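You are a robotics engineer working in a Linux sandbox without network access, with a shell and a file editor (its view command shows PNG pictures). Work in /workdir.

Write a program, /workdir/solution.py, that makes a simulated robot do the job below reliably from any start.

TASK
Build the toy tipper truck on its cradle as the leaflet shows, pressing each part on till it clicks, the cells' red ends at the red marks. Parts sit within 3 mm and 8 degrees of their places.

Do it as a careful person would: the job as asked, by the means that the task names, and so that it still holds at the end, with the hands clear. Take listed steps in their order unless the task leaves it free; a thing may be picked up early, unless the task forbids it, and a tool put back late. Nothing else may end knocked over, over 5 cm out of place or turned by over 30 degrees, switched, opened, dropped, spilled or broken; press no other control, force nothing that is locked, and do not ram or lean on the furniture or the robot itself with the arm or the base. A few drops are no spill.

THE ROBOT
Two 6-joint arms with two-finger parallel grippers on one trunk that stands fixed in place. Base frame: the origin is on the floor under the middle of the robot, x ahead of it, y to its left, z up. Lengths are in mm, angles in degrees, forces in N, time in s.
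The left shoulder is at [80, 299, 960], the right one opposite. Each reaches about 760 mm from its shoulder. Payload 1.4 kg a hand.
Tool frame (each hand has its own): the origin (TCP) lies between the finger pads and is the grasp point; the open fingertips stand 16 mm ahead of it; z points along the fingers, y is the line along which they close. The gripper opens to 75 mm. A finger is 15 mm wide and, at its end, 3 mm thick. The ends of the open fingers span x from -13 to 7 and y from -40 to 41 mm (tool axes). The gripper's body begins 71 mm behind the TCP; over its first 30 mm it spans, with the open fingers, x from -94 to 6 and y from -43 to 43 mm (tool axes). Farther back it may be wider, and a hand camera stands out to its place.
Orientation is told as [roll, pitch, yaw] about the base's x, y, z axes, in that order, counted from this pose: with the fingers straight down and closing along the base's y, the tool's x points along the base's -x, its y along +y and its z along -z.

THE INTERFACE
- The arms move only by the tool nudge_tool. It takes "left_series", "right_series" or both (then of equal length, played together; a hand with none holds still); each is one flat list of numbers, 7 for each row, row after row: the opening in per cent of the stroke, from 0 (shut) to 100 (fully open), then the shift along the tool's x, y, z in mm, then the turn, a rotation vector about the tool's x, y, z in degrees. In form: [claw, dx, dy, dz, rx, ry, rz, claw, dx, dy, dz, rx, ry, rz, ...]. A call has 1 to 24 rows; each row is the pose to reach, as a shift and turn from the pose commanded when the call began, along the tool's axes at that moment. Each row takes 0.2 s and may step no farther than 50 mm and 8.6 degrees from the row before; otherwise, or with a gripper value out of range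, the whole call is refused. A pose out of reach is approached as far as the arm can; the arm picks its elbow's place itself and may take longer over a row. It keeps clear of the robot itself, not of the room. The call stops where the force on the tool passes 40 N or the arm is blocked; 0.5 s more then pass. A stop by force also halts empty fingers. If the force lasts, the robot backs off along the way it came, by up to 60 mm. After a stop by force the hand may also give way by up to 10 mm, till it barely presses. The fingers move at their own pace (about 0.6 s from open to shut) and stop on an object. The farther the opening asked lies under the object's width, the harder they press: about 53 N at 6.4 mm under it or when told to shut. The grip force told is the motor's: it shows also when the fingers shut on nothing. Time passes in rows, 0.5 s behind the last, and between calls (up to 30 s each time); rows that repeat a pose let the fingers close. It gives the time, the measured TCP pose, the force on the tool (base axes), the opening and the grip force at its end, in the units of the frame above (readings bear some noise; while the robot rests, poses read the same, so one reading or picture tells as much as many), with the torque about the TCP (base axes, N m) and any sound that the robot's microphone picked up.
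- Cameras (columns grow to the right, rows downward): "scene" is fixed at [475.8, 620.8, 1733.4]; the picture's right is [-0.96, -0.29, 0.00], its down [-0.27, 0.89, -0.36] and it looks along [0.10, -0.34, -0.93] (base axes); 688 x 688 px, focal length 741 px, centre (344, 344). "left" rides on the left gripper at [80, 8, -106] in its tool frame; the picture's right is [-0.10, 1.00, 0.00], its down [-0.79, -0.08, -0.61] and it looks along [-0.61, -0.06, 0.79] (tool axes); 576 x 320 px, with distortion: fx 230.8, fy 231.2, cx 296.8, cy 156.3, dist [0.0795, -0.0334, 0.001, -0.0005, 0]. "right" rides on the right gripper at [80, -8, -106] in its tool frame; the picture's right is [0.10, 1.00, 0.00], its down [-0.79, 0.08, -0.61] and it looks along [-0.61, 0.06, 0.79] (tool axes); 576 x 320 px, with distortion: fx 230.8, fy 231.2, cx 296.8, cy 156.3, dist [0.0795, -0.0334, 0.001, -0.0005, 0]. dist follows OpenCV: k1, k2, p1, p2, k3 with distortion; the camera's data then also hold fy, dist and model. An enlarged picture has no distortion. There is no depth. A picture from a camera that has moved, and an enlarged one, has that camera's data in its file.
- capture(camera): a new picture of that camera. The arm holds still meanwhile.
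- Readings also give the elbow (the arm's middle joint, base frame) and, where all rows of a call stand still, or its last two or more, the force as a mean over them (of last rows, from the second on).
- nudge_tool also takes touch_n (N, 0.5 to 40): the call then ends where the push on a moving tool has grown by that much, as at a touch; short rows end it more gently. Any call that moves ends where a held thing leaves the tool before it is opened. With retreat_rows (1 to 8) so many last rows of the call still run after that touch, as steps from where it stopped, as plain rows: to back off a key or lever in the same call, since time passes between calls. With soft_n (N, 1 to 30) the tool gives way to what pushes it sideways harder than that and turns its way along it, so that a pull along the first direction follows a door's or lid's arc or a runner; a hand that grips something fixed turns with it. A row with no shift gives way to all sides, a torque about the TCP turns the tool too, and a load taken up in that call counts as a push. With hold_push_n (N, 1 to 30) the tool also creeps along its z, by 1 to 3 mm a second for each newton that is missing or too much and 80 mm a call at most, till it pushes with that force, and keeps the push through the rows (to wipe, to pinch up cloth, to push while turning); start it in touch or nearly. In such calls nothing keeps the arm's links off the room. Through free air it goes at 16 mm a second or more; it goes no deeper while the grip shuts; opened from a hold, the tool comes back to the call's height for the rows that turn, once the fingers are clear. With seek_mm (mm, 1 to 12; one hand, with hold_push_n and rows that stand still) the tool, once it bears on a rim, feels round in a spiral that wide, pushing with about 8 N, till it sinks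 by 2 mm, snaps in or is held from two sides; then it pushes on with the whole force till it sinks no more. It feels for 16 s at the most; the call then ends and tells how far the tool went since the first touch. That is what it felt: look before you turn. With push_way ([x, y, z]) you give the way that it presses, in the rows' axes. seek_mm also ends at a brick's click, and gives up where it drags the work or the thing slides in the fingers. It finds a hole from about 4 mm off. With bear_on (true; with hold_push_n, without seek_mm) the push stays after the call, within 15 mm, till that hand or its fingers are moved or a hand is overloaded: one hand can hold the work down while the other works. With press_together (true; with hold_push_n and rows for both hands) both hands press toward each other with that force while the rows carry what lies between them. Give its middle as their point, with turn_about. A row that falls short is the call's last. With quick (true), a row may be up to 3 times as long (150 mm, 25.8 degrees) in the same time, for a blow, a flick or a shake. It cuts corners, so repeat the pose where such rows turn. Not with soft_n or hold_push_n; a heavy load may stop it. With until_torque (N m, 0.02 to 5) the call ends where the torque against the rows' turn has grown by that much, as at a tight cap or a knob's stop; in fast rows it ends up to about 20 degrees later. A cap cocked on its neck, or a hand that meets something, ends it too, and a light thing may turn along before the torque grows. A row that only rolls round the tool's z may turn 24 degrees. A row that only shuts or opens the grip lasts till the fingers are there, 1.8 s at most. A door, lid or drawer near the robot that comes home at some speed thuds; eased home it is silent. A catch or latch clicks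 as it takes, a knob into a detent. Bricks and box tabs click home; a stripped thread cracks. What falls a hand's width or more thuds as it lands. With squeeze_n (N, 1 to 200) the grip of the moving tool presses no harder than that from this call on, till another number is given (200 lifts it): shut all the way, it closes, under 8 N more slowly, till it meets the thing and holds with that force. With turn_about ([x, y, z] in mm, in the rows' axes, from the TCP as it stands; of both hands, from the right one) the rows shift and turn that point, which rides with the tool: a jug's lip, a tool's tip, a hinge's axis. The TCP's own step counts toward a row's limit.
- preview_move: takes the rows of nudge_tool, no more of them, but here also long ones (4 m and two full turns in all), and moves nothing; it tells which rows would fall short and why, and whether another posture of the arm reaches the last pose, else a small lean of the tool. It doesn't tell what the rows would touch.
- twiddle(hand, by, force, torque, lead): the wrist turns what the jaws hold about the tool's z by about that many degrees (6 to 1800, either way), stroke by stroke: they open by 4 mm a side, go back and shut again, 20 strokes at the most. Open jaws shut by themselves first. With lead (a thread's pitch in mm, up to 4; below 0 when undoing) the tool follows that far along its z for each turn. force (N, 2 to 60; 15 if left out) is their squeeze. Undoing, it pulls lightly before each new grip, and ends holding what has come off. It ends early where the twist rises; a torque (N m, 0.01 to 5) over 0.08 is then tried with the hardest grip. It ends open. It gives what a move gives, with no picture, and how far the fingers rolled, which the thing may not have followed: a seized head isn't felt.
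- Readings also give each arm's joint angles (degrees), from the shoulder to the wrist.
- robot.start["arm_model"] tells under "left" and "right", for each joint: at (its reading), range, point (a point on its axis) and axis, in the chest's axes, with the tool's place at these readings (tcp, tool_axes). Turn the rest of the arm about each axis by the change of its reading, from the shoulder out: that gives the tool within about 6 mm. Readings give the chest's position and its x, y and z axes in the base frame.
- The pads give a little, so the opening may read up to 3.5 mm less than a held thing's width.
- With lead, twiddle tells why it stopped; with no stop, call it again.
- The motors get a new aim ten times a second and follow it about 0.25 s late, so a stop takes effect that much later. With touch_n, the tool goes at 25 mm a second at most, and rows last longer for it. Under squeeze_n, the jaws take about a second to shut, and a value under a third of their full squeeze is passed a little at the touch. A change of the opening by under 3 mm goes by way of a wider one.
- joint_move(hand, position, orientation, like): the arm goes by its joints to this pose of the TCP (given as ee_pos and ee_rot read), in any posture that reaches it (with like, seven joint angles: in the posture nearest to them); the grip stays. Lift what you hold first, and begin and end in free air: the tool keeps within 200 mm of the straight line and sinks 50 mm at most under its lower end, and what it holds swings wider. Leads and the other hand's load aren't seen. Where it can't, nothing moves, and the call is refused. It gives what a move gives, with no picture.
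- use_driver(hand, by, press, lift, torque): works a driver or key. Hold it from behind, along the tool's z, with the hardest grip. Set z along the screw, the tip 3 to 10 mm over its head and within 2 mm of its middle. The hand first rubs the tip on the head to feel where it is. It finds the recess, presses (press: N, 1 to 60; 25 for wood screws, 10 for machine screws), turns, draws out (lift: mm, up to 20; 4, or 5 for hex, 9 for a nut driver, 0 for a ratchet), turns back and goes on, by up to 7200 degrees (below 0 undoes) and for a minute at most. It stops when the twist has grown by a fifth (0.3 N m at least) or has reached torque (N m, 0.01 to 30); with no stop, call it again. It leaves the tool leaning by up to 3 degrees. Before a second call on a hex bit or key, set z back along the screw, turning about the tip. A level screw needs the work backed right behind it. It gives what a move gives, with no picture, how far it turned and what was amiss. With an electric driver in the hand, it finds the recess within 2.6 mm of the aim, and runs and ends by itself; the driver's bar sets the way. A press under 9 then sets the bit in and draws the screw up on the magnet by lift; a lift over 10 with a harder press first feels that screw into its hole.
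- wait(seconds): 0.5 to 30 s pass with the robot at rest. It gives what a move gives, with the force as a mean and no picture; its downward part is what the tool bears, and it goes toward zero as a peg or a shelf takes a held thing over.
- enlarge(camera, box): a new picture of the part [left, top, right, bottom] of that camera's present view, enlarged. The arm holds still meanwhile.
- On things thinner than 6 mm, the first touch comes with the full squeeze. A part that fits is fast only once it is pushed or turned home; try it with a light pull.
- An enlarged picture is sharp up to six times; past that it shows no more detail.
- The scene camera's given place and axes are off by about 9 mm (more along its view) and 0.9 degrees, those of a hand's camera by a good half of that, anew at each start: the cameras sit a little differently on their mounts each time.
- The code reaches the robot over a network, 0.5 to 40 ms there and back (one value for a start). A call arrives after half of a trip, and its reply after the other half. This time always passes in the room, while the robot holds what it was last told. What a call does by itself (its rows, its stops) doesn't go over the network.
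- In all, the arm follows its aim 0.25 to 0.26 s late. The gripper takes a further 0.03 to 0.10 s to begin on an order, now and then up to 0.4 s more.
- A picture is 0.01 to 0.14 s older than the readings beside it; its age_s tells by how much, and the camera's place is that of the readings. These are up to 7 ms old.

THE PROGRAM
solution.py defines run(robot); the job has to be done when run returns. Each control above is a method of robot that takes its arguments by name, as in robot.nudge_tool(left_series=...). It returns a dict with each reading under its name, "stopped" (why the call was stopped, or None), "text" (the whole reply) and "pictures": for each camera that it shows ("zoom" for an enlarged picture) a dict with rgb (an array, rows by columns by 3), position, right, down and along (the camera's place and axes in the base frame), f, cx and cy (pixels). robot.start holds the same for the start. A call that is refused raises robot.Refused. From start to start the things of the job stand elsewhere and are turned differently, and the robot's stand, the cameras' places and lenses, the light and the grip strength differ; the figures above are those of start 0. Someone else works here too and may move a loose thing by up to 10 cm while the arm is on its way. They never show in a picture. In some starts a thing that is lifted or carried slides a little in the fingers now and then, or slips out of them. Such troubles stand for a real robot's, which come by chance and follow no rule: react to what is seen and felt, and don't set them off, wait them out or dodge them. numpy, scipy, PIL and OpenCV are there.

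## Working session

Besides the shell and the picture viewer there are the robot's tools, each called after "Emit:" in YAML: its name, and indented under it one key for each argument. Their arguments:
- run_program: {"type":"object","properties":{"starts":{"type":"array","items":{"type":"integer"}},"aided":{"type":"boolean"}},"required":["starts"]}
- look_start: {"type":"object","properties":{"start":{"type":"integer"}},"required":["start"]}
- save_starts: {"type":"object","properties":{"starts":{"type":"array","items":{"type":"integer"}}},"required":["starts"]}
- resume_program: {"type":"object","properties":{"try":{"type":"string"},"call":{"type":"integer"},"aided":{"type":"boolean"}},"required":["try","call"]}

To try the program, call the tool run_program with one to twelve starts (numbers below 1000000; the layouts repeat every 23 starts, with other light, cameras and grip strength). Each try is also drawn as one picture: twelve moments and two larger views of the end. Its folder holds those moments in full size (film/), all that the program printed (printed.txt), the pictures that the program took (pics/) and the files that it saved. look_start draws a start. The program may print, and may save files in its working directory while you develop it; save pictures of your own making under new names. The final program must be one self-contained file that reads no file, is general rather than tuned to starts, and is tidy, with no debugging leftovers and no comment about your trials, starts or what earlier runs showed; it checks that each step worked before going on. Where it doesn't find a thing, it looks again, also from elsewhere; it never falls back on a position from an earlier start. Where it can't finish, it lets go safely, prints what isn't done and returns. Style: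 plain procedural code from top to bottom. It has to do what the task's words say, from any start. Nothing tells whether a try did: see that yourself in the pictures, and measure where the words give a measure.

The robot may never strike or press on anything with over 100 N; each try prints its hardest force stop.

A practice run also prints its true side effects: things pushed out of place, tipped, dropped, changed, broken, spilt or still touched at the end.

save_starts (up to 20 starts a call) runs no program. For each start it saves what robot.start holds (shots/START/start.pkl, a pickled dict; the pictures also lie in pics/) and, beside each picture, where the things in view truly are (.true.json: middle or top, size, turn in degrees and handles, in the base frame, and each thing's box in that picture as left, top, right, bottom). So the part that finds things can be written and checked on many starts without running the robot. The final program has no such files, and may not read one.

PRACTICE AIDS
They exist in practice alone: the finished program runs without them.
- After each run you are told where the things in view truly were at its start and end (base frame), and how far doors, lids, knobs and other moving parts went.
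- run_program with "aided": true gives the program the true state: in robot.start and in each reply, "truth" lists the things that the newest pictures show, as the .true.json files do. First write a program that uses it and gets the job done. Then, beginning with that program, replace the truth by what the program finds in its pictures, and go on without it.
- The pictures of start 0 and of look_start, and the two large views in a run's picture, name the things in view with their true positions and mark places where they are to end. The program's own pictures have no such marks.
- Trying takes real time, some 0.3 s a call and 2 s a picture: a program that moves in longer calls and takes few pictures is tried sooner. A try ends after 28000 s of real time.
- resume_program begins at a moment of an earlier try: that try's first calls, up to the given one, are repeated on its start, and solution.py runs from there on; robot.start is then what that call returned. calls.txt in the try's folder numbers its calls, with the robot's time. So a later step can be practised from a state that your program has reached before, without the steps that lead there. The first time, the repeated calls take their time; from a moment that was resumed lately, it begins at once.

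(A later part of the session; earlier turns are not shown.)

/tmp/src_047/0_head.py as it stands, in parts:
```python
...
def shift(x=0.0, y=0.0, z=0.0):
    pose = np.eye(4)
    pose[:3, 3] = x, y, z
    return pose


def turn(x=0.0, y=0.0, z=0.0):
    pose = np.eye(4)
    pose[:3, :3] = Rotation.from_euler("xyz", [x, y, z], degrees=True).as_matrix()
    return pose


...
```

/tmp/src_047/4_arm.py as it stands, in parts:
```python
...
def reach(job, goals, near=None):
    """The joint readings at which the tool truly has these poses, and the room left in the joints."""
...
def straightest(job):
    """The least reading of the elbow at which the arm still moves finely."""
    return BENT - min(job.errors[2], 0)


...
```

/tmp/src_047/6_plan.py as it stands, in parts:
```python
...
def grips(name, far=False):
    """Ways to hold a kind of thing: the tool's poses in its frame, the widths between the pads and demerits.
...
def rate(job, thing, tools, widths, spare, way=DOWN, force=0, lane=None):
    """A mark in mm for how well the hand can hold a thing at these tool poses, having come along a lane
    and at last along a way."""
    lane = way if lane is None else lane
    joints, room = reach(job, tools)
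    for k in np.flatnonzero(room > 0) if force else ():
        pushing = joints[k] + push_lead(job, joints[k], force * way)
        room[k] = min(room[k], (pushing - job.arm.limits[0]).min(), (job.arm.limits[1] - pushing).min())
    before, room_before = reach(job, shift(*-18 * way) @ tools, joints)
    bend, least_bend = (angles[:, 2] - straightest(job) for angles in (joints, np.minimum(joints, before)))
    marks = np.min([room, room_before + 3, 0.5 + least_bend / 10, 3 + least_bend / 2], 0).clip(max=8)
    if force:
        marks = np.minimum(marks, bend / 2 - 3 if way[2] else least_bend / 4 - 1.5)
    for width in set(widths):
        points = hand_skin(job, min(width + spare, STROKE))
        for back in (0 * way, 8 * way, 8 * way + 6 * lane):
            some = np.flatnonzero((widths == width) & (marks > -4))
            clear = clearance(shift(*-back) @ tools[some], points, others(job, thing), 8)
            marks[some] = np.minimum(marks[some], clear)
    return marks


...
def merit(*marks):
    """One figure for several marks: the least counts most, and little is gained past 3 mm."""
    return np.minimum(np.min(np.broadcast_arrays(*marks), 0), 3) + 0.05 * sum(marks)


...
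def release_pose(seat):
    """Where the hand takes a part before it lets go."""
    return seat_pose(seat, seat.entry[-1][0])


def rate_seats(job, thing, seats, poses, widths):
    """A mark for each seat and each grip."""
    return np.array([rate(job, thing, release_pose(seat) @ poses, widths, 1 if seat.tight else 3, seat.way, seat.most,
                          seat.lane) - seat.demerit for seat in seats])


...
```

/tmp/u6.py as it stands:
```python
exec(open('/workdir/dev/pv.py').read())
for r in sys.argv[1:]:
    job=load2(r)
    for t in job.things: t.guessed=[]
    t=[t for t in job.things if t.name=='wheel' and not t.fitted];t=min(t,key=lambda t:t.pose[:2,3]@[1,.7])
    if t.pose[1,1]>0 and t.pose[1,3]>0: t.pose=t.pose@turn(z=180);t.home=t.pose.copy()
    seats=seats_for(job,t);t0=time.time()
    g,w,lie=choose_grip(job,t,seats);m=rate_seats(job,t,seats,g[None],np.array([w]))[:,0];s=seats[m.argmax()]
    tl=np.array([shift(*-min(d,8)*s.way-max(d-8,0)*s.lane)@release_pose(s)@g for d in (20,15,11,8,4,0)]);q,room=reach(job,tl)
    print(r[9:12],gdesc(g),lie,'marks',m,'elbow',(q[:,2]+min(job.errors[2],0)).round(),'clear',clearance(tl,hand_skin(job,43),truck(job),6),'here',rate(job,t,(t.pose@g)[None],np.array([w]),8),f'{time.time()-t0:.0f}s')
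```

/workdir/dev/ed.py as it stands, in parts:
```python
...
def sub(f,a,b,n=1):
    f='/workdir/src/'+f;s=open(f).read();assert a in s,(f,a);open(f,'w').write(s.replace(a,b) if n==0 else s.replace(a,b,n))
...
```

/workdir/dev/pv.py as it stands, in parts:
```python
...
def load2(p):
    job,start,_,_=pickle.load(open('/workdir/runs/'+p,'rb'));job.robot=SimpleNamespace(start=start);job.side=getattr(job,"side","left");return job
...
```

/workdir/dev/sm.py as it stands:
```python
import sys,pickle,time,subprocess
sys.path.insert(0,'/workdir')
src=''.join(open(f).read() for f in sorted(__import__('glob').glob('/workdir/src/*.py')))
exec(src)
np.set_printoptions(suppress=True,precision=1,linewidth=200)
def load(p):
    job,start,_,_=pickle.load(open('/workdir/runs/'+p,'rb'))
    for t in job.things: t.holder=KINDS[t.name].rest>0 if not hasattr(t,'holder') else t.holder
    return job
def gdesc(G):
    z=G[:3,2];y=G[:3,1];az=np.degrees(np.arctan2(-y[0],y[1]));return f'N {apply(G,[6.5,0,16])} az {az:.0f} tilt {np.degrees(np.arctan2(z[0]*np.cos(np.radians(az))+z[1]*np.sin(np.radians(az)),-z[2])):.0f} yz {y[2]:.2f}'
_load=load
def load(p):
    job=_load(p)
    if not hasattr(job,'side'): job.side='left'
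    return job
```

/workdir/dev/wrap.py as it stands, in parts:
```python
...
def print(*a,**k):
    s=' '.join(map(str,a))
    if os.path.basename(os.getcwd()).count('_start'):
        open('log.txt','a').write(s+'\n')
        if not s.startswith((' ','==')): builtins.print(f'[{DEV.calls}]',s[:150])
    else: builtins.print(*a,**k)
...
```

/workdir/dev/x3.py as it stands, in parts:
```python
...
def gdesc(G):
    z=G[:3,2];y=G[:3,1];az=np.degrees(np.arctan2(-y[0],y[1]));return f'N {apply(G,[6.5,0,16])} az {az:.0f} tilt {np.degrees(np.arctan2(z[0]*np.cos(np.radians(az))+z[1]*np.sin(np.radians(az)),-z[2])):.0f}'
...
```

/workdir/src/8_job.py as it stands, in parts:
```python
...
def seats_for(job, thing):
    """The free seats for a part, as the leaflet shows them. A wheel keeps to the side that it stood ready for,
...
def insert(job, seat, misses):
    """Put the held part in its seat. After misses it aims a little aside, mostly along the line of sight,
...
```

```bash
cd /workdir; for r in 207 208; do echo "=== $r"; grep -v "^  o[0-9]" runs/047_start$r/log.txt | grep -v -e "^ press\[" -e "^ spot " -e "go_in" -e "^ changes" -e "^ spot_fallen" -e "^ look_over" | cut -c1-200 | tail -n 75; done
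```

```text
=== 207
cell: the cell isn't where it was
 make_sure[482] 1.90 [ 176. -161.   13.] up [0. 0. 1.] 23s
  SEEK[482] cell lost False at [ 175.9 -160.7   12.5] up [0. 0. 1.] h 5 52s TRUE [((158.0, -158.0, 26.0), 1, 9)]
== CK seek483 call 483 clock 743.8 real 1357
 choose_grip[483] cell at [ 175.9 -160.7   12.5] h 5 up [0. 0. 1.]: N [ 5.  -0.  -3.5] az 180 tilt 40 lie None 
cell: the cell isn't where it was
 make_sure[507] 1.66 [ 166. -162.   13.] up [0. 0. 1.] 21s
  SEEK[507] cell lost False at [ 166.3 -161.5   12.5] up [0. 0. 1.] h 5 56s TRUE [((158.0, -158.0, 26.0), 1, 9)]
== CK seek508 call 508 clock 794.1 real 1440
 choose_grip[508] cell at [ 166.3 -161.5   12.5] h 5 up [0. 0. 1.]: N [ 5.  -0.  -3.5] az 180 tilt 40 lie None 
cell: the cell isn't where it was
 make_sure[528] 1.51 [ 166. -162.   13.] up [0. 0. 1.] 20s
  SEEK[528] cell lost False at [ 166.2 -161.7   12.5] up [0. 0. 1.] h 5 52s TRUE [((158.0, -158.0, 26.0), 1, 9)]
== CK seek529 call 529 clock 837.4 real 1511
 choose_grip[529] cell at [ 166.2 -161.7   12.5] h 5 up [0. 0. 1.]: N [ 5.  -0.  -3.5] az 180 tilt 40 lie None 
  TRUE chassis [ 147.4 -148.     8.     2. ] 5 []
== CK cell0_533 call 533 clock 847.6 real 1518
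FAILED cell TimeoutError('cap')
 pose_askew[541] no 
 choose_grip[542] cover at [-170.2 -171.9    9.8] h -178 up [0. 0. 1.]: N [-6.  0.  9.] az -0 tilt 50 lie None 
cover: the cover isn't where it was
 make_sure[561] 2.44 [-149. -173.   10.] up [0. 0. 1.] 17s
  SEEK[561] cover lost False at [-149.3 -173.1    9.8] up [0. 0. 1.] h -2 62s TRUE [((-170.0, -171.0, 10.0), 2, 0)]
== CK seek562 call 562 clock 900.5 real 1624
 choose_grip[562] cover at [-149.3 -173.1    9.8] h -2 up [0. 0. 1.]: N [ 6. -0.  9.] az 180 tilt 50 lie None 
cover: the cover isn't where it was
 make_sure[581] 2.11 [-170. -172.   10.] up [0. 0. 1.] 21s
  SEEK[581] cover lost False at [-170.2 -172.     9.8] up [0. 0. 1.] h 3 68s TRUE [((-170.0, -171.0, 10.0), 2, 0)]
== CK seek582 call 582 clock 946.4 real 1710
 choose_grip[582] cover at [-170.2 -172.     9.8] h 3 up [0. 0. 1.]: N [ 6. -0.  9.] az 180 tilt 50 lie None 
cover: the cover isn't where it was
 make_sure[601] 1.97 [-156. -178.   10.] up [0. 0. 1.] 17s
  SEEK[601] cover lost False at [-156.3 -177.9    9.8] up [0. 0. 1.] h -2 59s TRUE [((-170.0, -171.0, 10.0), 2, 0)]
== CK seek602 call 602 clock 993.1 real 1786
 choose_grip[602] cover at [-156.3 -177.9    9.8] h -2 up [0. 0. 1.]: N [ 6. -0.  9.] az 180 tilt 50 lie None 
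cover: the cover isn't where it was
 make_sure[621] 1.97 [-155. -178.   10.] up [0. 0. 1.] 19s
  SEEK[621] cover lost False at [-155.  -178.3    9.8] up [0. 0. 1.] h -1 70s TRUE [((-170.0, -171.0, 10.0), 2, 0)]
== CK seek622 call 622 clock 1039.5 real 1875
 choose_grip[622] cover at [-155.  -178.3    9.8] h -1 up [0. 0. 1.]: N [ 6. -0.  9.] az 180 tilt 50 lie None 
cover: the cover isn't where it was
 make_sure[641] 1.96 [-170. -172.   10.] up [0. 0. 1.] 22s
  SEEK[641] cover lost False at [-170.2 -172.     9.8] up [0. 0. 1.] h 3 67s TRUE [((-170.0, -171.0, 10.0), 2, 0)]
== CK seek642 call 642 clock 1084.7 real 1962
 choose_grip[642] cover at [-170.2 -172.     9.8] h 3 up [0. 0. 1.]: N [ 6. -0.  9.] az 180 tilt 50 lie None 
cover: the cover isn't where it was
 make_sure[661] 1.77 [-148. -171.   10.] up [0. 0. 1.] 22s
  SEEK[661] cover lost False at [-148.3 -171.1    9.8] up [0. 0. 1.] h -92 72s TRUE [((-170.0, -171.0, 10.0), 2, 0)]
== CK seek662 call 662 clock 1132.2 real 2055
 choose_grip[662] cover at [-148.3 -171.1    9.8] h -92 up [0. 0. 1.]: N [ 6. -0.  9.] az 180 tilt 50 lie None 
cover: the cover isn't where it was
 make_sure[681] 2.01 [-158. -169.   10.] up [0. 0. 1.] 18s
  SEEK[681] cover lost False at [-157.8 -168.9    9.8] up [0. 0. 1.] h -94 63s TRUE [((-170.0, -171.0, 10.0), 2, 0)]
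== CK seek682 call 682 clock 1181.7 real 2139
 choose_grip[682] cover at [-157.8 -168.9    9.8] h -94 up [0. 0. 1.]: N [ 6. -0.  9.] az 180 tilt 50 lie None 
cover: the cover isn't where it was
 make_sure[701] 2.15 [-151. -172.   10.] up [0. 0. 1.] 16s
  SEEK[701] cover lost False at [-150.9 -172.4    9.8] up [0. 0. 1.] h 179 52s TRUE [((-170.0, -171.0, 10.0), 2, 0)]
== CK seek702 call 702 clock 1228.1 real 2213
 choose_grip[702] cover at [-150.9 -172.4    9.8] h 179 up [0. 0. 1.]: N [-6.  0.  9.] az -0 tilt 50 lie None 
cover: the cover isn't where it was
 make_sure[721] 1.78 [-170. -172.   10.] up [0. 0. 1.] 16s
  SEEK[721] cover lost False at [-170.2 -172.     9.8] up [0. 0. 1.] h -177 54s TRUE [((-170.0, -171.0, 10.0), 2, 0)]
== CK seek722 call 722 clock 1272.8 real 2283
 choose_grip[722] cover at [-170.2 -172.     9.8] h -177 up [0. 0. 1.]: N [-6.  0.  9.] az -0 tilt 50 lie None 
cover: the cover isn't where it was
 make_sure[741] 1.93 [-151. -173.   10.] up [0. 0. 1.] 20s
  SEEK[741] cover lost False at [-151.2 -173.4    9.8] up [0. 0. 1.] h -179 70s TRUE [((-170.0, -171.0, 10.0), 2, 0)]
== CK seek742 call 742 clock 1318.0 real 2368
 choose_grip[742] cover at [-151.2 -173.4    9.8] h -179 up [0. 0. 1.]: N [-6.  0.  9.] az -0 tilt 50 lie None 
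cover: the cover isn't where it was
  TRUE chassis [ 147.4 -148.     8.     2. ] 5 []
== CK cover0_759 call 759 clock 1356.4 real 2414
FAILED cover TimeoutError('cap')
Not fitted: gearbox, cell, cell, cover, wheel, wheel, wheel, wheel, cab, bed, beacon
=== 208
 choose_grip[454] beacon at [-128.4   -0.1    8.1] h -86 up [-1.  0.  0.]: W N [-128.1   -3.6    3.2] az 94 tilt 39 lie (0, 90) 
beacon: the beacon isn't where it was
 make_sure[477] 1.48 [-129.   -0.    8.] up [-1.  0.  0.] 19s
  SEEK[477] beacon lost False at [-128.7   -0.5    8.1] up [-1.  0.  0.] h -84 51s TRUE [((-127.0, -4.0, 10.0), -125, 135)]
== CK seek478 call 478 clock 769.1 real 1383
 choose_grip[478] beacon at [-128.7   -0.5    8.1] h -84 up [-1.  0.  0.]: W N [-128.4   -3.7    3. ] az 96 tilt 42 lie (0, 90) 
beacon: the beacon isn't where it was
 make_sure[502] 1.32 [-129.   -0.    8.] up [-1.  0.  0.] 18s
  SEEK[502] beacon lost False at [-128.6   -0.4    8.1] up [-1.  0.  0.] h -84 51s TRUE [((-127.0, -4.0, 10.0), -125, 135)]
== CK seek503 call 503 clock 811.9 real 1464
 choose_grip[503] beacon at [-128.6   -0.4    8.1] h -84 up [-1.  0.  0.]: W N [-128.3   -3.6    3. ] az 96 tilt 42 lie (0, 90) 
beacon: the beacon isn't where it was
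 make_sure[527] 1.15 [-128.   -0.    8.] up [-1.  0.  0.] 20s
  SEEK[533] beacon lost False at [-127.5   -3.     7.9] up [0. 0. 1.] h 132 70s TRUE [((-127.0, -4.0, 10.0), -125, 135)]
== CK seek534 call 534 clock 866.1 real 1563
 choose_grip[534] beacon at [-127.5   -3.     7.9] h 132 up [0. 0. 1.]: N [-2.1  2.1  4. ] az -45 tilt 52 lie None 
 grasp[553] True width 16.1 in hand [ 1.3 -0.  -1.7  0.   0.1  0. ] q [ -5.3  69.1  56.2  14.5  51.1 -38.6] 44s
beacon: the truck doesn't show as it should
 offer[567] 6 calls aside [0. 0. 0.] miss [ 0.7  0.7  0.6 -0.1 -0.1 -0. ] q [  9.5  34.3  93.   11.6  51.8 -34.3] 16s
 press_home[570] clicked False 
 how_far_out[571] 7.4 
beacon: the truck doesn't show as it should
 offer[584] 7 calls aside [-0.4 -1.2  0. ] miss [ 0.4  0.9  0.9  0.6  0.1 -0.4] q [ 10.4  31.5 102.6  -4.3  53.9 -30.3] 23s
 press_home[587] clicked False 
 how_far_out[588] 5.1 
 offer[595] 4 calls aside [0.3 1.3 0. ] miss [ 0.4  0.4  1.1  0.2  0.2 -0.1] q [ 10.7  33.9  96.4   4.1  53.  -33.2] 12s
 press_home[598] clicked False 
 how_far_out[599] 3.9 
  TRUE chassis [-1.1 13.2 45.   2. ] 10 [('beacon', '[  66.1    2.8   72.1 -115. ]', 93)]
== CK beacon0_613 call 613 clock 968.7 real 1766
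FAILED beacon TimeoutError('cap')
 pose_askew[621] no 
 choose_grip[622] wheel at [188.4 -41.3  27.5] h 0 up [0. 0. 1.]: N [-0. -4. -5.] az 90 tilt 40 lie None 
 grasp[627] False width 60.0  11s
 choose_grip[627] wheel at [185.4 -53.6  27.5] h 0 up [ 0. -0.  1.]: N [-0. -4. -5.] az 90 tilt 40 lie None 
 grasp[636] True width 42.5 in hand [-2.1 -0.  -0.1 -0.   0.2  0. ] q [ 29.1  28.2 124.8 -13.6  80.6 -11.2] 14s
FORCED DROP wheel way at [122.8 -47.5  90.8]
wheel: the wheel left the fingers
 make_sure[659] 1.92 [124. -17.  15.] up [ 0.  -1.   0.2] 28s
  SEEK[659] wheel lost False at [124.  -17.   15.2] up [ 0.2 -1.  -0.1] h -159 73s TRUE [((126.0, -4.0, 12.0), 0, 11)]
== CK seek660 call 660 clock 1043.2 real 1906
 choose_grip[660] wheel at [124.  -17.   15.2] h -159 up [ 0.2 -1.  -0.1]: W N [126.1 -20.8  18.5] az 111 tilt 50 lie (0, 0) 
 grasp[674] True width 42.3 in hand [-0.9  0.  -0.3  0.   0.1  0. ] q [ 31.   36.8 122.4 -31.7 102.6  -1.6] 28s
 lift[676] drawn out 
 let_go[691] opening 56 
 lower_to[691] [ -45.3 -187.6   22.     0.     0.   -12. ] 21s
 set_down[691] (0, 0) tool N [ -47.4 -190.3   76. ] az -102 tilt -47 52s
 choose_grip[691] wheel at [ -45.3 -187.7   22. ] h -12 up [0. 0. 1.]: N [-0. -4. -5.] az 90 tilt 40 lie None 
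 grasp[702] True width 42.8 in hand [-0.8 -0.  -0.2 -0.   0.4  0. ] q [-14.7  39.9 101.9  21.1  53.3 -66.4] 26s
 offer[715] 11 calls aside [0. 0. 0.] miss [-0.5 -0.3  0.2  0.1  0.3  0.1] q [ 15.8  30.  118.1 -12.5  81.2 -29.7] 47s
 press_home[719] clicked False 
 how_far_out[720] 4.3 
 let_go[725] opening 67 9s
wheel: the truck doesn't show as it should
wheel: the truck doesn't show as it should
wheel: the truck doesn't show as it should
  TRUE chassis [-0.4 14.1 45.  -2. ] 11 []
== CK wheel0_747 call 747 clock 1184.3 real 2143
 pose_askew[751] ASKEW [ 0.2  9.  43.   2.3  0.2 -3.1] 
 grasp[762] True width 57.3 in hand [-1.8 -0.  -1.2 -0.  -0.5  0. ] q [ 18.2  48.7  73.5  22.6 124.1  56.7] 23s
  [765] heard: thud
 let_go[775] opening 71 
 set_back[775] 13 calls 32s
 pose_askew[779] no 
wheel: the hand can't reach there
 squeeze_on[809] 20 calls clicked False N [-57.6  -6.7 113.9] az 179 tilt 54 q [ 18.3  50.9  65.2  28.2 135.8  50. ] 61s
 review[812] lost True off [ 0.7  0.   0.4  0.  -0.   0.3] 
 make_sure[827] 1.34 [ 42. -40.  65.] up [-0.2  0.7  0.7] 18s
  SEEK[827] wheel lost False at [ 41.7 -40.1  65.4] up [-0.2  0.7  0.7] h 9 52s TRUE [((53.0, -72.0, 8.0), -143, 180)]
== CK seek828 call 828 clock 1326.3 real 2370
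 choose_grip[828] wheel at [ 41.7 -40.1  65.4] h 9 up [-0.2  0.7  0.7]: N [-0. -4. -5.] az 90 tilt 24 lie (0, 0) 
  TRUE chassis [-1.1 -0.9 40.   1. ] 0 []
== CK wheel0_839 call 839 clock 1346.2 real 2388
FAILED wheel TimeoutError('cap')
Not fitted: axle, cell, cell, wheel, wheel, wheel, wheel, beacon
```

```bash
cd /workdir; for r in runs/047_start2*; do echo -n "$r: "; grep -e " within share" -e "pose_askew" $r/log.txt | awk '/within/{printf "%s/", $4} /pose_askew/{printf "%s ", $2}'; echo; done; for r in runs/046_start12[0-7]; do echo -n "$r: "; grep -e "<genexpr> share" -e "pose_askew" $r/log.txt | grep -B2 pose_askew | awk '/genexpr/{printf "%s/", $4} /pose_askew/{printf "%s ", $2}'; echo; done; grep -n -B12 -A4 -m1 "cab: the hand can't reach" runs/047_start205/log.txt | cut -c1-200
```

```text
runs/047_start200: 0.50/0.50/no 0.50/0.50/no 0.48/0.48/no 0.27/0.48/ASKEW 0.47/0.47/no 0.47/0.48/no 0.24/0.46/ASKEW 0.46/0.47/no 0.46/0.47/no 0.45/0.46/no 0.45/0.46/no 0.47/0.47/no 0.18/0.47/ASKEW 0.46/0.46/no 0.46/0.46/no 0.48/0.48/no 0.45/0.46/no 
runs/047_start201: 0.47/0.47/no 0.45/0.45/no 0.44/0.44/no 0.44/0.44/no 0.09/0.11/0.42/ASKEW 
runs/047_start202: 0.43/0.48/no 0.45/0.48/no 0.47/0.49/no 0.46/0.49/no 0.13/0.47/ASKEW 0.47/0.49/no 
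runs/047_start203: 0.50/0.50/no 0.48/0.48/no 0.46/0.46/no 0.45/0.46/no 0.13/0.45/ASKEW 0.08/0.10/0.10/no 0.11/0.11/0.45/ASKEW 0.10/0.11/0.45/ASKEW 0.11/0.49/ASKEW 0.06/0.09/0.10/no 0.06/0.10/0.10/no 
runs/047_start204: = "solution.py", 
runs/047_start205: 0.47/0.48/no 0.46/0.47/no 0.45/0.46/no 0.45/0.47/no 0.45/0.46/no 
runs/047_start206: 0.49/0.49/no 0.47/0.47/no 0.45/0.45/no 0.44/0.44/no 0.44/0.44/no 0.41/0.41/no 
runs/047_start207: 0.51/0.52/no 0.48/0.49/no 0.48/0.48/no 0.47/0.48/no 0.11/0.14/0.14/no 0.10/0.14/0.14/no 0.10/0.14/0.14/no 
runs/047_start208: 0.48/0.49/no 0.46/0.47/no 0.47/0.48/no 0.44/0.44/no 0.49/0.50/no 0.27/0.31/no 0.17/0.34/ASKEW 0.50/0.51/no 
runs/047_start211: 0.47/0.48/no 0.45/0.45/no 0.43/0.43/no 0.43/0.43/no 0.41/0.42/no 0.44/0.44/no 0.43/0.42/no 0.10/0.11/0.17/no 0.10/0.12/0.17/no 0.10/0.12/0.14/no 0.11/0.13/0.17/no 0.11/0.12/0.16/no 0.11/0.12/0.14/no 0.10/0.12/0.16/no 0.11/0.16/0.17/no 0.11/0.12/0.13/no 0.10/0.14/0.14/no 0.10/0.12/0.19/no 0.10/0.14/0.14/no 
runs/047_start234: 0.48/0.48/no 0.46/0.47/no 0.44/0.45/no 0.45/0.46/no 0.42/0.42/no 0.44/0.45/no 0.44/0.45/no 0.10/0.11/0.11/no 0.10/0.15/0.16/no 0.11/0.15/0.16/no 0.10/0.17/0.16/no 0.10/0.15/0.17/no 0.11/0.15/0.17/no 0.11/0.15/0.15/no 0.11/0.17/0.16/no 0.11/0.16/0.16/no 
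runs/047_start257: 0.49/0.51/no 0.49/0.50/no 0.46/0.48/no 0.42/0.44/no 0.42/0.44/no 0.44/0.45/no 0.42/0.45/no 
runs/046_start120: 0.49/0.49/no 0.49/0.50/no 0.45/0.46/no 0.44/0.45/no 0.42/0.43/no 0.46/0.46/no 0.44/0.44/no 0.45/0.45/no 0.46/0.46/no 0.46/0.46/no 0.18/0.46/ASKEW 0.46/0.46/no 0.55/0.55/no 0.55/0.55/no 
runs/046_start121: 0.46/0.47/no 0.15/0.47/ASKEW 0.45/0.46/no 0.44/0.45/no 0.42/0.43/no 0.41/0.41/no 0.45/0.46/no 0.44/0.45/no 0.44/0.46/no 0.45/0.46/no 0.45/0.46/no 0.47/0.48/no 0.46/0.47/no 0.45/0.47/no 
runs/046_start122: 0.48/0.49/no 0.47/0.48/no 0.12/0.43/ASKEW 0.12/0.15/no 0.12/0.15/no 0.12/0.15/no 0.13/0.15/no 0.13/0.14/no 0.18/0.46/ASKEW 0.12/0.46/ASKEW 0.11/0.45/ASKEW 0.11/0.46/ASKEW 
runs/046_start123: 0.43/0.45/no 0.42/0.44/no 0.41/0.42/no 0.41/0.42/no 0.38/0.38/no 0.42/0.43/no 
runs/046_start124: 0.51/0.51/no 0.49/0.50/no 0.48/0.49/no 0.46/0.46/no 0.44/0.45/no 0.45/0.46/no 0.45/0.46/no 0.44/0.45/no 0.46/0.46/no 0.46/0.47/no 0.46/0.47/no 0.52/0.53/no 0.53/0.54/no 
runs/046_start125: 0.50/0.50/no 0.48/0.49/no 0.46/0.46/no 0.45/0.45/no 0.43/0.43/no 0.47/0.47/no 0.45/0.45/no 0.46/0.46/no 0.44/0.45/no 0.45/0.45/no 0.45/0.46/no 0.48/0.48/no 0.49/0.49/no 
runs/046_start126: 0.48/0.49/no 0.47/0.47/no 0.47/0.47/no 0.45/0.45/no 0.44/0.45/no 0.45/0.46/no 0.46/0.47/no 0.44/0.46/no 0.47/0.48/no 0.47/0.48/no 0.50/0.51/no 0.53/0.54/no 0.53/0.53/no 
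runs/046_start127: 0.43/0.44/no 0.43/0.44/no 0.42/0.43/no 0.42/0.42/no 0.40/0.40/no 0.42/0.42/no 0.42/0.42/no 0.42/0.43/no 0.43/0.43/no 0.43/0.43/no 0.46/0.47/no 0.49/0.51/no 0.49/0.50/no 
220-  o0 second 0.69 [ 30. -87.  23.] [-1.   0.  -0.2] h 133
221-  o0 second 0.63 [ 49. -97.  20.] [-1.   0.3  0. ] h 43
222- make_sure[268] 2.29 [ 46. -99.  23.] up [-1.   0.  -0.2] 36s
223-  SEEK[268] cab lost False at [ 45.8 -98.9  22.7] up [-1.   0.  -0.2] h 43 86s TRUE [((44.0, -99.0, 22.0), 43, 108)]
224-== CK seek269 call 269 clock 459.4 real 873
225- choose_grip[269] cab at [ 45.8 -98.9  22.7] h 43 up [-1.   0.  -0.2]: W N [  40.5 -103.9   21.9] az 43 tilt 48 lie (0, 0) 
226-  o079 locate share 0.37 n 238 d [ 0.5 -0.6  1.5 -0.1  0.1  1.3] 1.4s
227-  o080 locate share 0.43 n 199 d [ 1.2  1.7 -4.3  0.2 -0.6 -0.1] 0.6s
228-  o081 locate share 0.47 n 202 d [-0.3  0.4 -3.8 -0.  -0.4 -0.9] 0.8s
229- grasp[282] True width 51.0 in hand [-1.2 -0.  -1.7  0.  -0.1 -0. ] q [ -2.8  51.7  83.1  48.8  41.8 -95.4] 23s
230-  o082 locate share 0.38 n 234 d [-0.1 -0.1  0.1 -0.2  0.2  0. ] 0.4s
231-  o083 locate share 0.64 n 244 d [-0.7 -0.6  3.1  6.4 -6.5  0.4] 0.6s
232:cab: the hand can't reach there
233-cab: the hand can't reach there
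234-cab: the hand can't reach there
235-cab: the hand can't reach there
236-cab: the hand can't reach there
```

```bash
cd /workdir; cat > /tmp/e1.py <<'EOF'
import sys; sys.path.insert(0,'/workdir/dev')
from ed import *
sub('6_plan.py','least_bend / 4 - 1.5','least_bend / 3 - 3')
EOF
python3 /tmp/e1.py; python3 build.py dev/x3.py dev/r.py; head -30 dev/pv.py; (python3 /tmp/u6.py 047_start211/ck_wheel1.pkl 047_start234/ck_wheel1.pkl 047_start257/ck_wheel1.pkl 046_start124/ck_wheel1.pkl & python3 /tmp/u6.py 046_start120/ck_wheel1.pkl 046_start121/ck_wheel1.pkl 046_start120/ck_wheel3.pkl 046_start121/ck_wheel3.pkl; wait)
```

```text
exec(open('/workdir/dev/sm.py').read())
import json,glob,os
from PIL import Image
def load2(p):
    job,start,_,_=pickle.load(open('/workdir/runs/'+p,'rb'));job.robot=SimpleNamespace(start=start);job.side=getattr(job,"side","left");return job
def picmap(run):
    c=[int(l.split()[0]) for l in open(f'/workdir/runs/{run}/calls.txt') if 'enlarge' in l]
    p=sorted(glob.glob(f'/workdir/runs/{run}/pics/*_zoom.png'),key=lambda f:int(os.path.basename(f).split('_')[0]))
    return dict(zip(c,p))
def getview(job,f,width=60,side='left'):
    d=json.load(open(f[:-3]+'json'));d['rgb']=np.array(Image.open(f).convert('RGB'))
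    scene=d['rgb'].shape[0]==d['rgb'].shape[1]
    v=make_view(d,job.balance['scene' if scene else [k for k in job.balance if k!='scene'][0]])
    if scene: v.pose=job.scene;v.hand=(hand_shape(width),shift(0,0,-900));v.blockers=[];return v
    st=job.robot.start
    eye0=inv(shift(*st[side+'_ee_pos'])@turn(*st[side+'_ee_rot'])@turn(y=180))@make_view(st['pictures'][side]).pose
    read=v.pose@inv(eye0)
    near=np.array([0.,40,70,40,90,0]);o=read[:3,3]-150*read[:3,2]-job.arm.points[0];near[0]=-np.degrees(np.arctan2(o[1],o[0]))*job.arm.axes[0,2]*-1
    job.joints=solve(job.arm,read,near)[0];tool=tool_pose(job)
    v.pose=tool@job.eye;v.hand=(hand_shape(width),tool);v.blockers=[v.hand];return v
def draw(view,form,pose,k=1):
    im=(255*(view.rgb/255.)**.7).astype(np.uint8);im=cv2.resize(im,None,fx=k,fy=k,interpolation=cv2.INTER_CUBIC)
    p,a=visible_edges(form,pose,view)
    px,an=image_edges(view,apply(pose,p),a@pose[:3,:3].T);n,m,ap=match_edges(view,px,an)
    for q,ok in zip(px*k,(abs(m)<1)&(ap<2.5)):
        x,y=int(q[0]),int(q[1]);im[y:y+2,x:x+2]=(0,255,0) if ok else (255,0,255)
    return im[...,::-1]
def grid(ims,cols,name='/workdir/v/a.png'):
    h=max(i.shape[0] for i in ims);w=max(i.shape[1] for i in ims)
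    ims=[np.pad(i,((0,h-i.shape[0]),(0,w-i.shape[1]),(0,0))) for i in ims];ims+=[np.zeros_like(ims[0])]*(-len(ims)%cols)
211 N [ 0.  -5.5 -4. ] az -90 tilt 58 yz 0.00 None marks [-0.2 -0.8 -0.8] elbow [43. 46. 49. 50. 52. 54.] clear [ 2.1  0.7  1.5  1.8  0.5 -0.1] here [8.] 0s
234 N [ 0.  -5.5 -4. ] az -90 tilt 58 yz 0.00 None marks [-0.2 -0.9 -0.8] elbow [42. 45. 48. 49. 51. 53.] clear [ 2.1  0.6  1.5  1.8  0.5 -0.1] here [4.3] 0s
257 N [ 0.  -5.5 -3. ] az -90 tilt 54 yz 0.00 None marks [-1.7 -0.2 -0.9] elbow [39. 42. 45. 47. 49. 51.] clear [4.9 1.5 0.6 1.2 2.4 0.9] here [1.4] 0s
124 N [ 0.  -5.5 -3. ] az -90 tilt 48 yz 0.00 None marks [ 2.3  0.9 -0.5] elbow [48. 51. 53. 54. 56. 58.] clear [6.  6.  4.2 3.1 3.2 2.3] here [8.] 1s
120 N [ 0.  -5.5 -3. ] az -90 tilt 48 yz 0.00 None marks [ 2.3  0.9 -0.5] elbow [48. 51. 53. 55. 56. 58.] clear [6.  6.  4.2 3.1 3.2 2.3] here [8.] 1s
121 N [ 0.  -5.5 -4. ] az -90 tilt 52 yz 0.00 None marks [ 1.   0.7 -0.2] elbow [44. 47. 49. 50. 52. 54.] clear [6.  3.4 1.4 2.1 2.6 1. ] here [8.] 0s
120 N [ 0. -3. -5.] az -90 tilt 28 yz 0.00 None marks [1.6 1.6 1.9] elbow [52. 55. 57. 58. 60. 62.] clear [6.  6.  6.  6.  5.6 1.8] here [6.5] 1s
121 N [ 0. -3. -5.] az -90 tilt 32 yz 0.00 None marks [0.2 0.2 0.2] elbow [50. 53. 55. 57. 59. 61.] clear [6.  6.  6.  6.  3.8 0.2] here [6.6] 1s
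```

```bash
cd /workdir; grep -n "def fit" -A62 src/3_see.py | head -110; grep -n "within share" -A1 runs/047_start203/log.txt | tail -32 | cut -c1-150; grep "TRUE chassis" runs/047_start203/log.txt | cut -c1-60
```

```text
199:def fit(sights, pose, spread, pivot=None):
200-    """Fit one pose to pairs of a shape and a view. spread: how far it may be off along and about the pivot's axes,
201-    as six figures or as the columns of a matrix. The result's share tells how much of its edges is there."""
202-    pivot = pose if pivot is None else pivot
203-    axes = spread if np.ndim(spread) == 2 else np.diag(spread)[:, np.array(spread) > 0]
204-    rest = inv(pivot) @ pose
205-
206-    def place(state):
207-        return pivot @ from_six(axes @ state) @ rest
208-
209-    starts = [np.zeros(axes.shape[1])] + search(place, axes.shape[1], sights)
210-    return max((refine(place, state, sights) for state in starts), key=lambda result: result.share)
211-
212-
213-def facing_spots(view, sort, pose):
214-    """The colours and places (in its frame) of those spots of a thing that it doesn't hide from the view."""
215-    colours, spots = (np.array(column) for column in zip(*sort.spots))
216-    eye = apply(inv(pose), view.pose[:3, 3])
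217-    facing = ~hidden(spots + 6 * eye / length(eye), eye, sort.form)
218-    facing[0] |= not facing.any()
219-    return colours[facing], spots[facing]
220-
221-
222-def colour_share(view, sort, pose):
223-    """How many of a thing's coloured spots show, less how much of its main colour lies all round it."""
224-    colours, spots = facing_spots(view, sort, pose)
225-    spots = apply(pose, spots)
226-    shown = [shows(view, colours[k], spots[k]) for k in in_sight(view, spots, view.blockers)]
227-    outline = cv2.convexHull(project(view, apply(pose, sort.form.corners)).astype(np.float32))[:, 0]
228-    outward = outline - outline.mean(0)
229-    around = outline + outward / length(outward)[:, None] * 5 * view.f / length((pose - view.pose)[:3, 3])
230-    main_colour = colour_map(view, sort.spots[0][0])
231-    return np.sum(shown) / max(len(shown), 1) - 0.5 * main_colour[cells_of(view, around)].mean()
232-
233-
234-def detect(view, sort, candidates, count, least=0.62):
235-    """The likeliest poses of a sort of thing by colours and edges. candidates: turns, each with places to try."""
236-    scores, poses = [], []
237-    for turned, places in (candidate for candidate in candidates if len(candidate[1])):
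238-        spots = zip(*facing_spots(view, sort, shift(*places.mean(0)) @ turned))
239-        shown = np.mean([shows(view, colour, places + apply(turned, spot)) for colour, spot in spots], 0)
240-        places, shown = places[shown > least], shown[shown > least]
241-        if not len(places):
242-            continue
243-        eye = apply(inv(shift(*places.mean(0)) @ turned), view.pose[:3, 3])
244-        points, along = edge_points(sort.form, eye, 1.5 / length(eye))
245-        some = np.random.default_rng(0).permutation(len(points))[:250]
246-        some = some[~hidden(points[some], eye, sort.form)][:90]
247-        points, along = apply(turned, points[some]), along[some] @ turned[:3, :3].T
248-        pixels, angles = image_edges(view, places[:, None] + points, along)
249-        near = edge_map(view, max(2, round(1.8 * view.f / length(eye))))
250-        score = near[(direction_bins(angles), *cells_of(view, pixels))].mean(1) + 0.7 * shown
251-        scores += list(np.sort(score)[-60:])
252-        poses += [shift(*place) @ turned for place in places[np.argsort(score)[-60:]]]
253-    poses, chosen = np.reshape(poses, (-1, 4, 4))[np.argsort(scores)[::-1]], []
254-    while len(poses) and len(chosen) < count:
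255-        chosen.append(poses[0])
256-        apart = length(apply(poses - poses[0], [sort.middle])[:, 0])
257-        poses = poses[(apart > 14) | (length(gap(poses, poses[0])[:, 3:]) > 50)]
258-    return chosen
259-
260-
261-def detect_upright(view, name, places, count):
332:  o144 within share 0.13 n 2409 d [-1.2 -2.4  9.5  0.1  0.  -0.1] 1.6s
333:  o145 within share 0.45 n 2437 d [ 1.2  1.7  7.8  7.5 -0.7 -6.2] 1.4s
334- pose_askew[448] ASKEW [ 2.   3.2 43.   7.5 -0.7 -6.2] 
--
338:  o148 within share 0.08 n 2329 d [ 0.1  0.2 -1.1  0.  -0.  -0.1] 0.5s
339:  o149 within share 0.10 n 2452 d [-3.4 -4.3 15.1  6.  -0.3 -0.7] 0.9s
340:  o150 within share 0.10 n 2343 d [ -7.5 -11.   -2.6   4.4   2.1  -0.6] 0.6s
341- pose_askew[468] no 
--
366:  o163 within share 0.11 n 2350 d [-1.2 -1.   1.6  0.2  0.  -0.3] 0.4s
367:  o164 within share 0.11 n 2394 d [-4.2 -1.6  4.4  1.  -0.3 -0.3] 0.8s
368:  o165 within share 0.45 n 2407 d [-18.   16.7  10.   -3.8  -1.7   1.9] 0.5s
369- pose_askew[517] ASKEW [-16.6  18.9  43.   -3.8  -1.7   1.9] 
--
371:  o166 within share 0.10 n 2139 d [-0.4  0.1 -0.7  0.   0.   0.1] 0.5s
372:  o167 within share 0.11 n 2206 d [-7.8 -2.   5.6  1.3  0.2 -0.2] 1.0s
373:  o168 within share 0.45 n 2338 d [-18.1  16.5  10.5  -3.8  -1.7   1.9] 0.5s
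374- pose_askew[525] ASKEW [-16.7  18.9  43.   -3.8  -1.7   1.9] 
--
379:  o172 within share 0.11 n 2065 d [-0.4 -0.9 -1.4  0.2 -0.  -0.4] 0.5s
380:  o173 within share 0.49 n 2221 d [-4.6  4.   8.8  5.3  1.9 -6.9] 0.7s
381- pose_askew[550] ASKEW [-3.5  5.9 43.   5.3  1.9 -6.9] 
--
388:  o179 within share 0.06 n 2099 d [ 0.2  0.6 -2.3 -0.1  0.  -0. ] 0.7s
389:  o180 within share 0.09 n 2213 d [-2.6 -7.1  6.4 -1.7 -0.2  0. ] 0.9s
390:  o181 within share 0.10 n 2177 d [ -2.9 -10.2   6.1  -3.4  -0.2  -0.1] 0.6s
391- pose_askew[591] no 
--
481:  o217 within share 0.06 n 2099 d [ 0.3  0.6 -2.5 -0.1 -0.  -0. ] 0.7s
482:  o218 within share 0.10 n 2180 d [-2.7 -6.5  4.6 -1.5 -0.2  0.1] 0.9s
483:  o219 within share 0.10 n 1424 d [-3.3 -3.1 -5.7 -1.2  0.2  0.4] 1.3s
484- pose_askew[729] no 
  TRUE chassis [-0.4 -1.6 40.   0. ] 0 [('chassis', '[0. 0. 
  TRUE chassis [-1.1 -0.9 40.   1. ] 0 [('axle', '[ 60.3  -0
  TRUE chassis [-1.1 -0.9 40.   1. ] 0 [('gearbox', '[-61.4 
  TRUE chassis [-0.4 -1.6 40.   0. ] 0 [('wheel', '[ 59.6 -3
  TRUE chassis [ 1.1  0.2 44.  -6. ] 8 [('wheel', '[ 59.5 -3
  TRUE chassis [-19.5  17.4  48.    2. ] 4 [('wheel', '[ 59.
  TRUE chassis [  7.7   7.5  46.  -25. ] 12 [('wheel', '[ 58
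  TRUE chassis [  7.7   7.5  46.  -25. ] 12 [('wheel', '[ 58
```

```bash
cd /workdir; cat > /tmp/u7.py <<'EOF'
exec(open('/workdir/dev/pv.py').read())
for r in sys.argv[1:]:
    job=load2(r)
    for t in job.things: t.guessed=[]
    t=[t for t in job.things if t.name=='wheel' and not t.fitted];t=min(t,key=lambda t:t.pose[:2,3]@[1,.7])
    if t.pose[1,1]>0 and t.pose[1,3]>0: t.pose=t.pose@turn(z=180);t.home=t.pose.copy()
    seats=seats_for(job,t)
    poses,widths,dem=grips('wheel');M=rate_seats(job,t,seats,poses,widths);here=rate(job,t,t.pose@poses,widths,8)
    d=merit(here,M.max(0))-dem
    print(r,job.errors[:6])
    for k in np.argsort(-d)[:5]:
        s=seats[M[:,k].argmax()]
        q,room=reach(job,np.array([shift(*-x*s.way)@release_pose(s)@poses[k] for x in (18,0)]))
        print('  ',gdesc(poses[k]),M[:,k],here[k].round(1),d[k].round(2),q[:,2]-straightest(job),room)
EOF
python3 /tmp/u7.py 046_start121/ck_wheel3.pkl 046_start121/ck_wheel1.pkl 046_start127/ck_wheel3.pkl 046_start125/ck_wheel1.pkl 046_start126/ck_wheel1.pkl 046_start127/ck_wheel1.pkl; grep choose_grip runs/046_start12[1567]/log.txt | grep wheel | sed 's/.*start//; s/at .*up//' | cut -c1-120
```

```text
046_start121/ck_wheel3.pkl [ 0.2  1.2 -0.7 -3.6  2.   1.1]
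   N [ 0. -3. -5.] az -90 tilt 32 yz 0.00 [0.2 0.2 0.2] 6.6 0.1 [19.3 29. ] [29.3 39. ]
   N [ 0.  -5.5 -5. ] az -90 tilt 40 yz 0.00 [-0.6  0.   0. ] 7.7 -0.19 [34.2 41.5] [44.2 51.5]
   N [ 0.  -5.5 -4. ] az -90 tilt 40 yz 0.00 [0. 0. 0.] 7.7 -0.39 [32.4 39.9] [42.4 49.9]
   N [ 0.  -5.5 -3. ] az -90 tilt 40 yz 0.00 [0.  0.  0.2] 7.7 -0.42 [35.8 43. ] [45.8 53. ]
   N [ 0.  0. -5.] az -90 tilt 28 yz 0.00 [-3.  -1.5 -0.5] 6.1 -0.54 [ 8.4 20.9] [18.4 30.9]
046_start121/ck_wheel1.pkl [ 0.2  0.9 -0.6 -3.2  1.9  1.1]
   N [ 0.  -5.5 -4. ] az -90 tilt 52 yz 0.00 [ 1.   0.7 -0.2] 8.0 0.16 [13.  22.3] [23.  32.3]
   N [ 0.  -5.5 -3. ] az -90 tilt 52 yz 0.00 [1.1 0.9 0.1] 8.0 0.04 [12.9 22.2] [22.9 32.2]
   N [ 0.  -5.5 -5. ] az -90 tilt 52 yz 0.00 [ 0.4  0.1 -1. ] 8.0 -0.3 [13.  22.3] [23.  32.3]
   N [ 0.  -5.5 -4. ] az -90 tilt 54 yz 0.00 [ 0.6 -0.5 -1.5] 8.0 -0.31 [17.6 25.9] [27.6 35.9]
   N [ 0. -7. -3.] az -90 tilt 54 yz 0.00 [ 1.   0.4 -0.3] 8.0 -0.34 [16.7 25.3] [26.7 35.3]
046_start127/ck_wheel3.pkl [-0.2  1.5 -1.  -3.   0.1  1.7]
   N [ 0. -3. -5.] az -90 tilt 32 yz 0.00 [0.2 0.2 0.2] 6.6 0.1 [19.4 29.1] [29.4 39.1]
   N [ 0.  -5.5 -5. ] az -90 tilt 40 yz 0.00 [-0.6  0.   0. ] 7.7 -0.19 [34.2 41.6] [44.2 51.6]
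   N [ 0.  -5.5 -4. ] az -90 tilt 40 yz 0.00 [0. 0. 0.] 7.7 -0.39 [34.2 41.5] [44.2 51.5]
   N [ 0.  -5.5 -3. ] az -90 tilt 40 yz 0.00 [0.  0.  0.2] 7.7 -0.42 [35.8 43.1] [45.8 53.1]
   N [ 0.  0. -5.] az -90 tilt 28 yz 0.00 [-2.9 -1.4 -0.5] 6.1 -0.54 [ 8.6 21. ] [18.6 31. ]
046_start125/ck_wheel1.pkl [-0.5  0.4  0.8 -1.2 -1.   0.6]
   N [ 0.  -5.5 -3. ] az -90 tilt 48 yz 0.00 [ 2.   0.9 -0.5] 8.0 1.21 [15.3 24.1] [26.1 34.8]
   N [ 0.  -5.5 -4. ] az -90 tilt 48 yz 0.00 [ 1.7  0.2 -1. ] 8.0 1.08 [15.4 24.1] [26.1 34.9]
   N [ 0.  -5.5 -3. ] az -90 tilt 46 yz 0.00 [0.3 1.6 0.3] 8.0 0.8 [13.7 22.9] [24.5 33.7]
   N [ 0.  -5.5 -3. ] az -90 tilt 50 yz 0.00 [ 1.7  0.5 -0.3] 8.0 0.73 [19.9 27.8] [30.6 38.6]
   N [ 0.  -5.5 -5. ] az -90 tilt 48 yz 0.00 [ 1.  -0.3 -1. ] 8.0 0.54 [15.4 24.2] [26.2 34.9]
046_start126/ck_wheel1.pkl [-0.4 -0.   0.8  2.3 -1.7 -4.4]
   N [ 0.  -5.5 -4. ] az -90 tilt 46 yz 0.00 [ 2.4  0.9 -0.5] 8.0 1.86 [19.1 27.1] [29.9 38. ]
   N [ 0.  -5.5 -3. ] az -90 tilt 46 yz 0.00 [2.4 1.6 0.3] 8.0 1.68 [19.  27.1] [29.8 37.9]
   N [ 0.  -5.5 -3. ] az -90 tilt 44 yz 0.00 [1.7 2.3 1.4] 8.0 1.6 [17.5 26. ] [28.4 36.8]
   N [ 0.  -5.5 -4. ] az -90 tilt 44 yz 0.00 [1.7 2.  0.7] 8.0 1.54 [17.6 26. ] [28.4 36.9]
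   N [ 0.  -5.5 -5. ] az -90 tilt 44 yz 0.00 [ 1.8  1.3 -0. ] 8.0 1.49 [14.3 23.3] [25.1 34.1]
046_start127/ck_wheel1.pkl [-0.3  1.4 -0.9 -3.  -0.1  1.7]
   N [ 0.  -5.5 -4. ] az -90 tilt 52 yz 0.00 [ 1.   0.8 -0.1] 8.0 0.16 [12.3 21.8] [22.3 31.8]
   N [ 0.  -5.5 -3. ] az -90 tilt 52 yz 0.00 [1.1 0.9 0.2] 8.0 0.04 [12.3 21.8] [22.3 31.8]
   N [ 0.  -5.5 -5. ] az -90 tilt 52 yz 0.00 [ 0.4  0.1 -0.9] 8.0 -0.3 [12.4 21.9] [22.4 31.9]
   N [ 0.  -5.5 -4. ] az -90 tilt 54 yz 0.00 [ 0.6 -0.4 -1.4] 8.0 -0.31 [17.1 25.5] [27.1 35.5]
   N [ 0. -7. -3.] az -90 tilt 54 yz 0.00 [ 1.   0.5 -0.2] 8.0 -0.32 [16.2 24.9] [26.2 34.9]
121/log.txt: choose_grip[369] wheel  [0. 0. 1.]: N [-0. -4. -5.] az 90 tilt 36 lie None 
121/log.txt: choose_grip[411] wheel  [0. 0. 1.]: N [-0. -4. -5.] az 90 tilt 36 lie None 
121/log.txt: choose_grip[416] wheel  [ 0. -0.  1.]: N [ 0.  -5.5 -3. ] az -90 tilt 50 lie None 
121/log.txt: choose_grip[459] wheel  [0. 0. 1.]: N [-0. -4. -5.] az 90 tilt 36 lie None 
121/log.txt: choose_grip[498] wheel  [0. 0. 1.]: N [-0. -4. -5.] az 90 tilt 28 lie (0, 0) 
121/log.txt: choose_grip[503] wheel  [ 0. -0.  1.]: N [ 0. -3. -5.] az -90 tilt 28 lie None 
125/log.txt: choose_grip[340] wheel  [0. 0. 1.]: N [-0. -4. -5.] az 90 tilt 36 lie None 
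125/log.txt: choose_grip[378] wheel  [0. 0. 1.]: N [-0. -4. -5.] az 90 tilt 32 lie None 
125/log.txt: choose_grip[383] wheel  [ 0. -0.  1.]: N [ 0.  -5.5 -4. ] az -90 tilt 46 lie None 
125/log.txt: choose_grip[446] wheel  [0. 0. 1.]: N [-0. -4. -5.] az 90 tilt 32 lie None 
125/log.txt: choose_grip[485] wheel  [0. 0. 1.]: N [-0. -4. -5.] az 90 tilt 28 lie (0, 0) 
125/log.txt: choose_grip[490] wheel  [ 0. -0.  1.]: N [ 0. -3. -5.] az -90 tilt 28 lie None 
126/log.txt: choose_grip[364] wheel  [0. 0. 1.]: N [-0. -4. -5.] az 90 tilt 36 lie None 
126/log.txt: choose_grip[399] wheel  [0. 0. 1.]: N [ 0.  -5.5 -3. ] az -90 tilt 46 lie None 
126/log.txt: choose_grip[438] wheel  [0. 0. 1.]: N [-0. -4. -5.] az 90 tilt 32 lie None 
126/log.txt: choose_grip[479] wheel  [0. 0. 1.]: N [ 0. -3. -5.] az -90 tilt 28 lie None 
127/log.txt: choose_grip[334] wheel  [0. 0. 1.]: N [-0. -4. -5.] az 90 tilt 36 lie None 
127/log.txt: choose_grip[371] wheel  [0. 0. 1.]: N [-0. -4. -5.] az 90 tilt 36 lie None 
127/log.txt: choose_grip[376] wheel  [-0. -0.  1.]: N [ 0.  -5.5 -3. ] az -90 tilt 50 lie None 
127/log.txt: choose_grip[434] wheel  [0. 0. 1.]: N [-0. -4. -5.] az 90 tilt 36 lie None 
127/log.txt: choose_grip[477] wheel  [0. 0. 1.]: N [-0. -4. -5.] az 90 tilt 28 lie (0, 0) 
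127/log.txt: choose_grip[482] wheel  [-0. -0.  1.]: N [ 0. -3. -5.] az -90 tilt 28 lie None 
```

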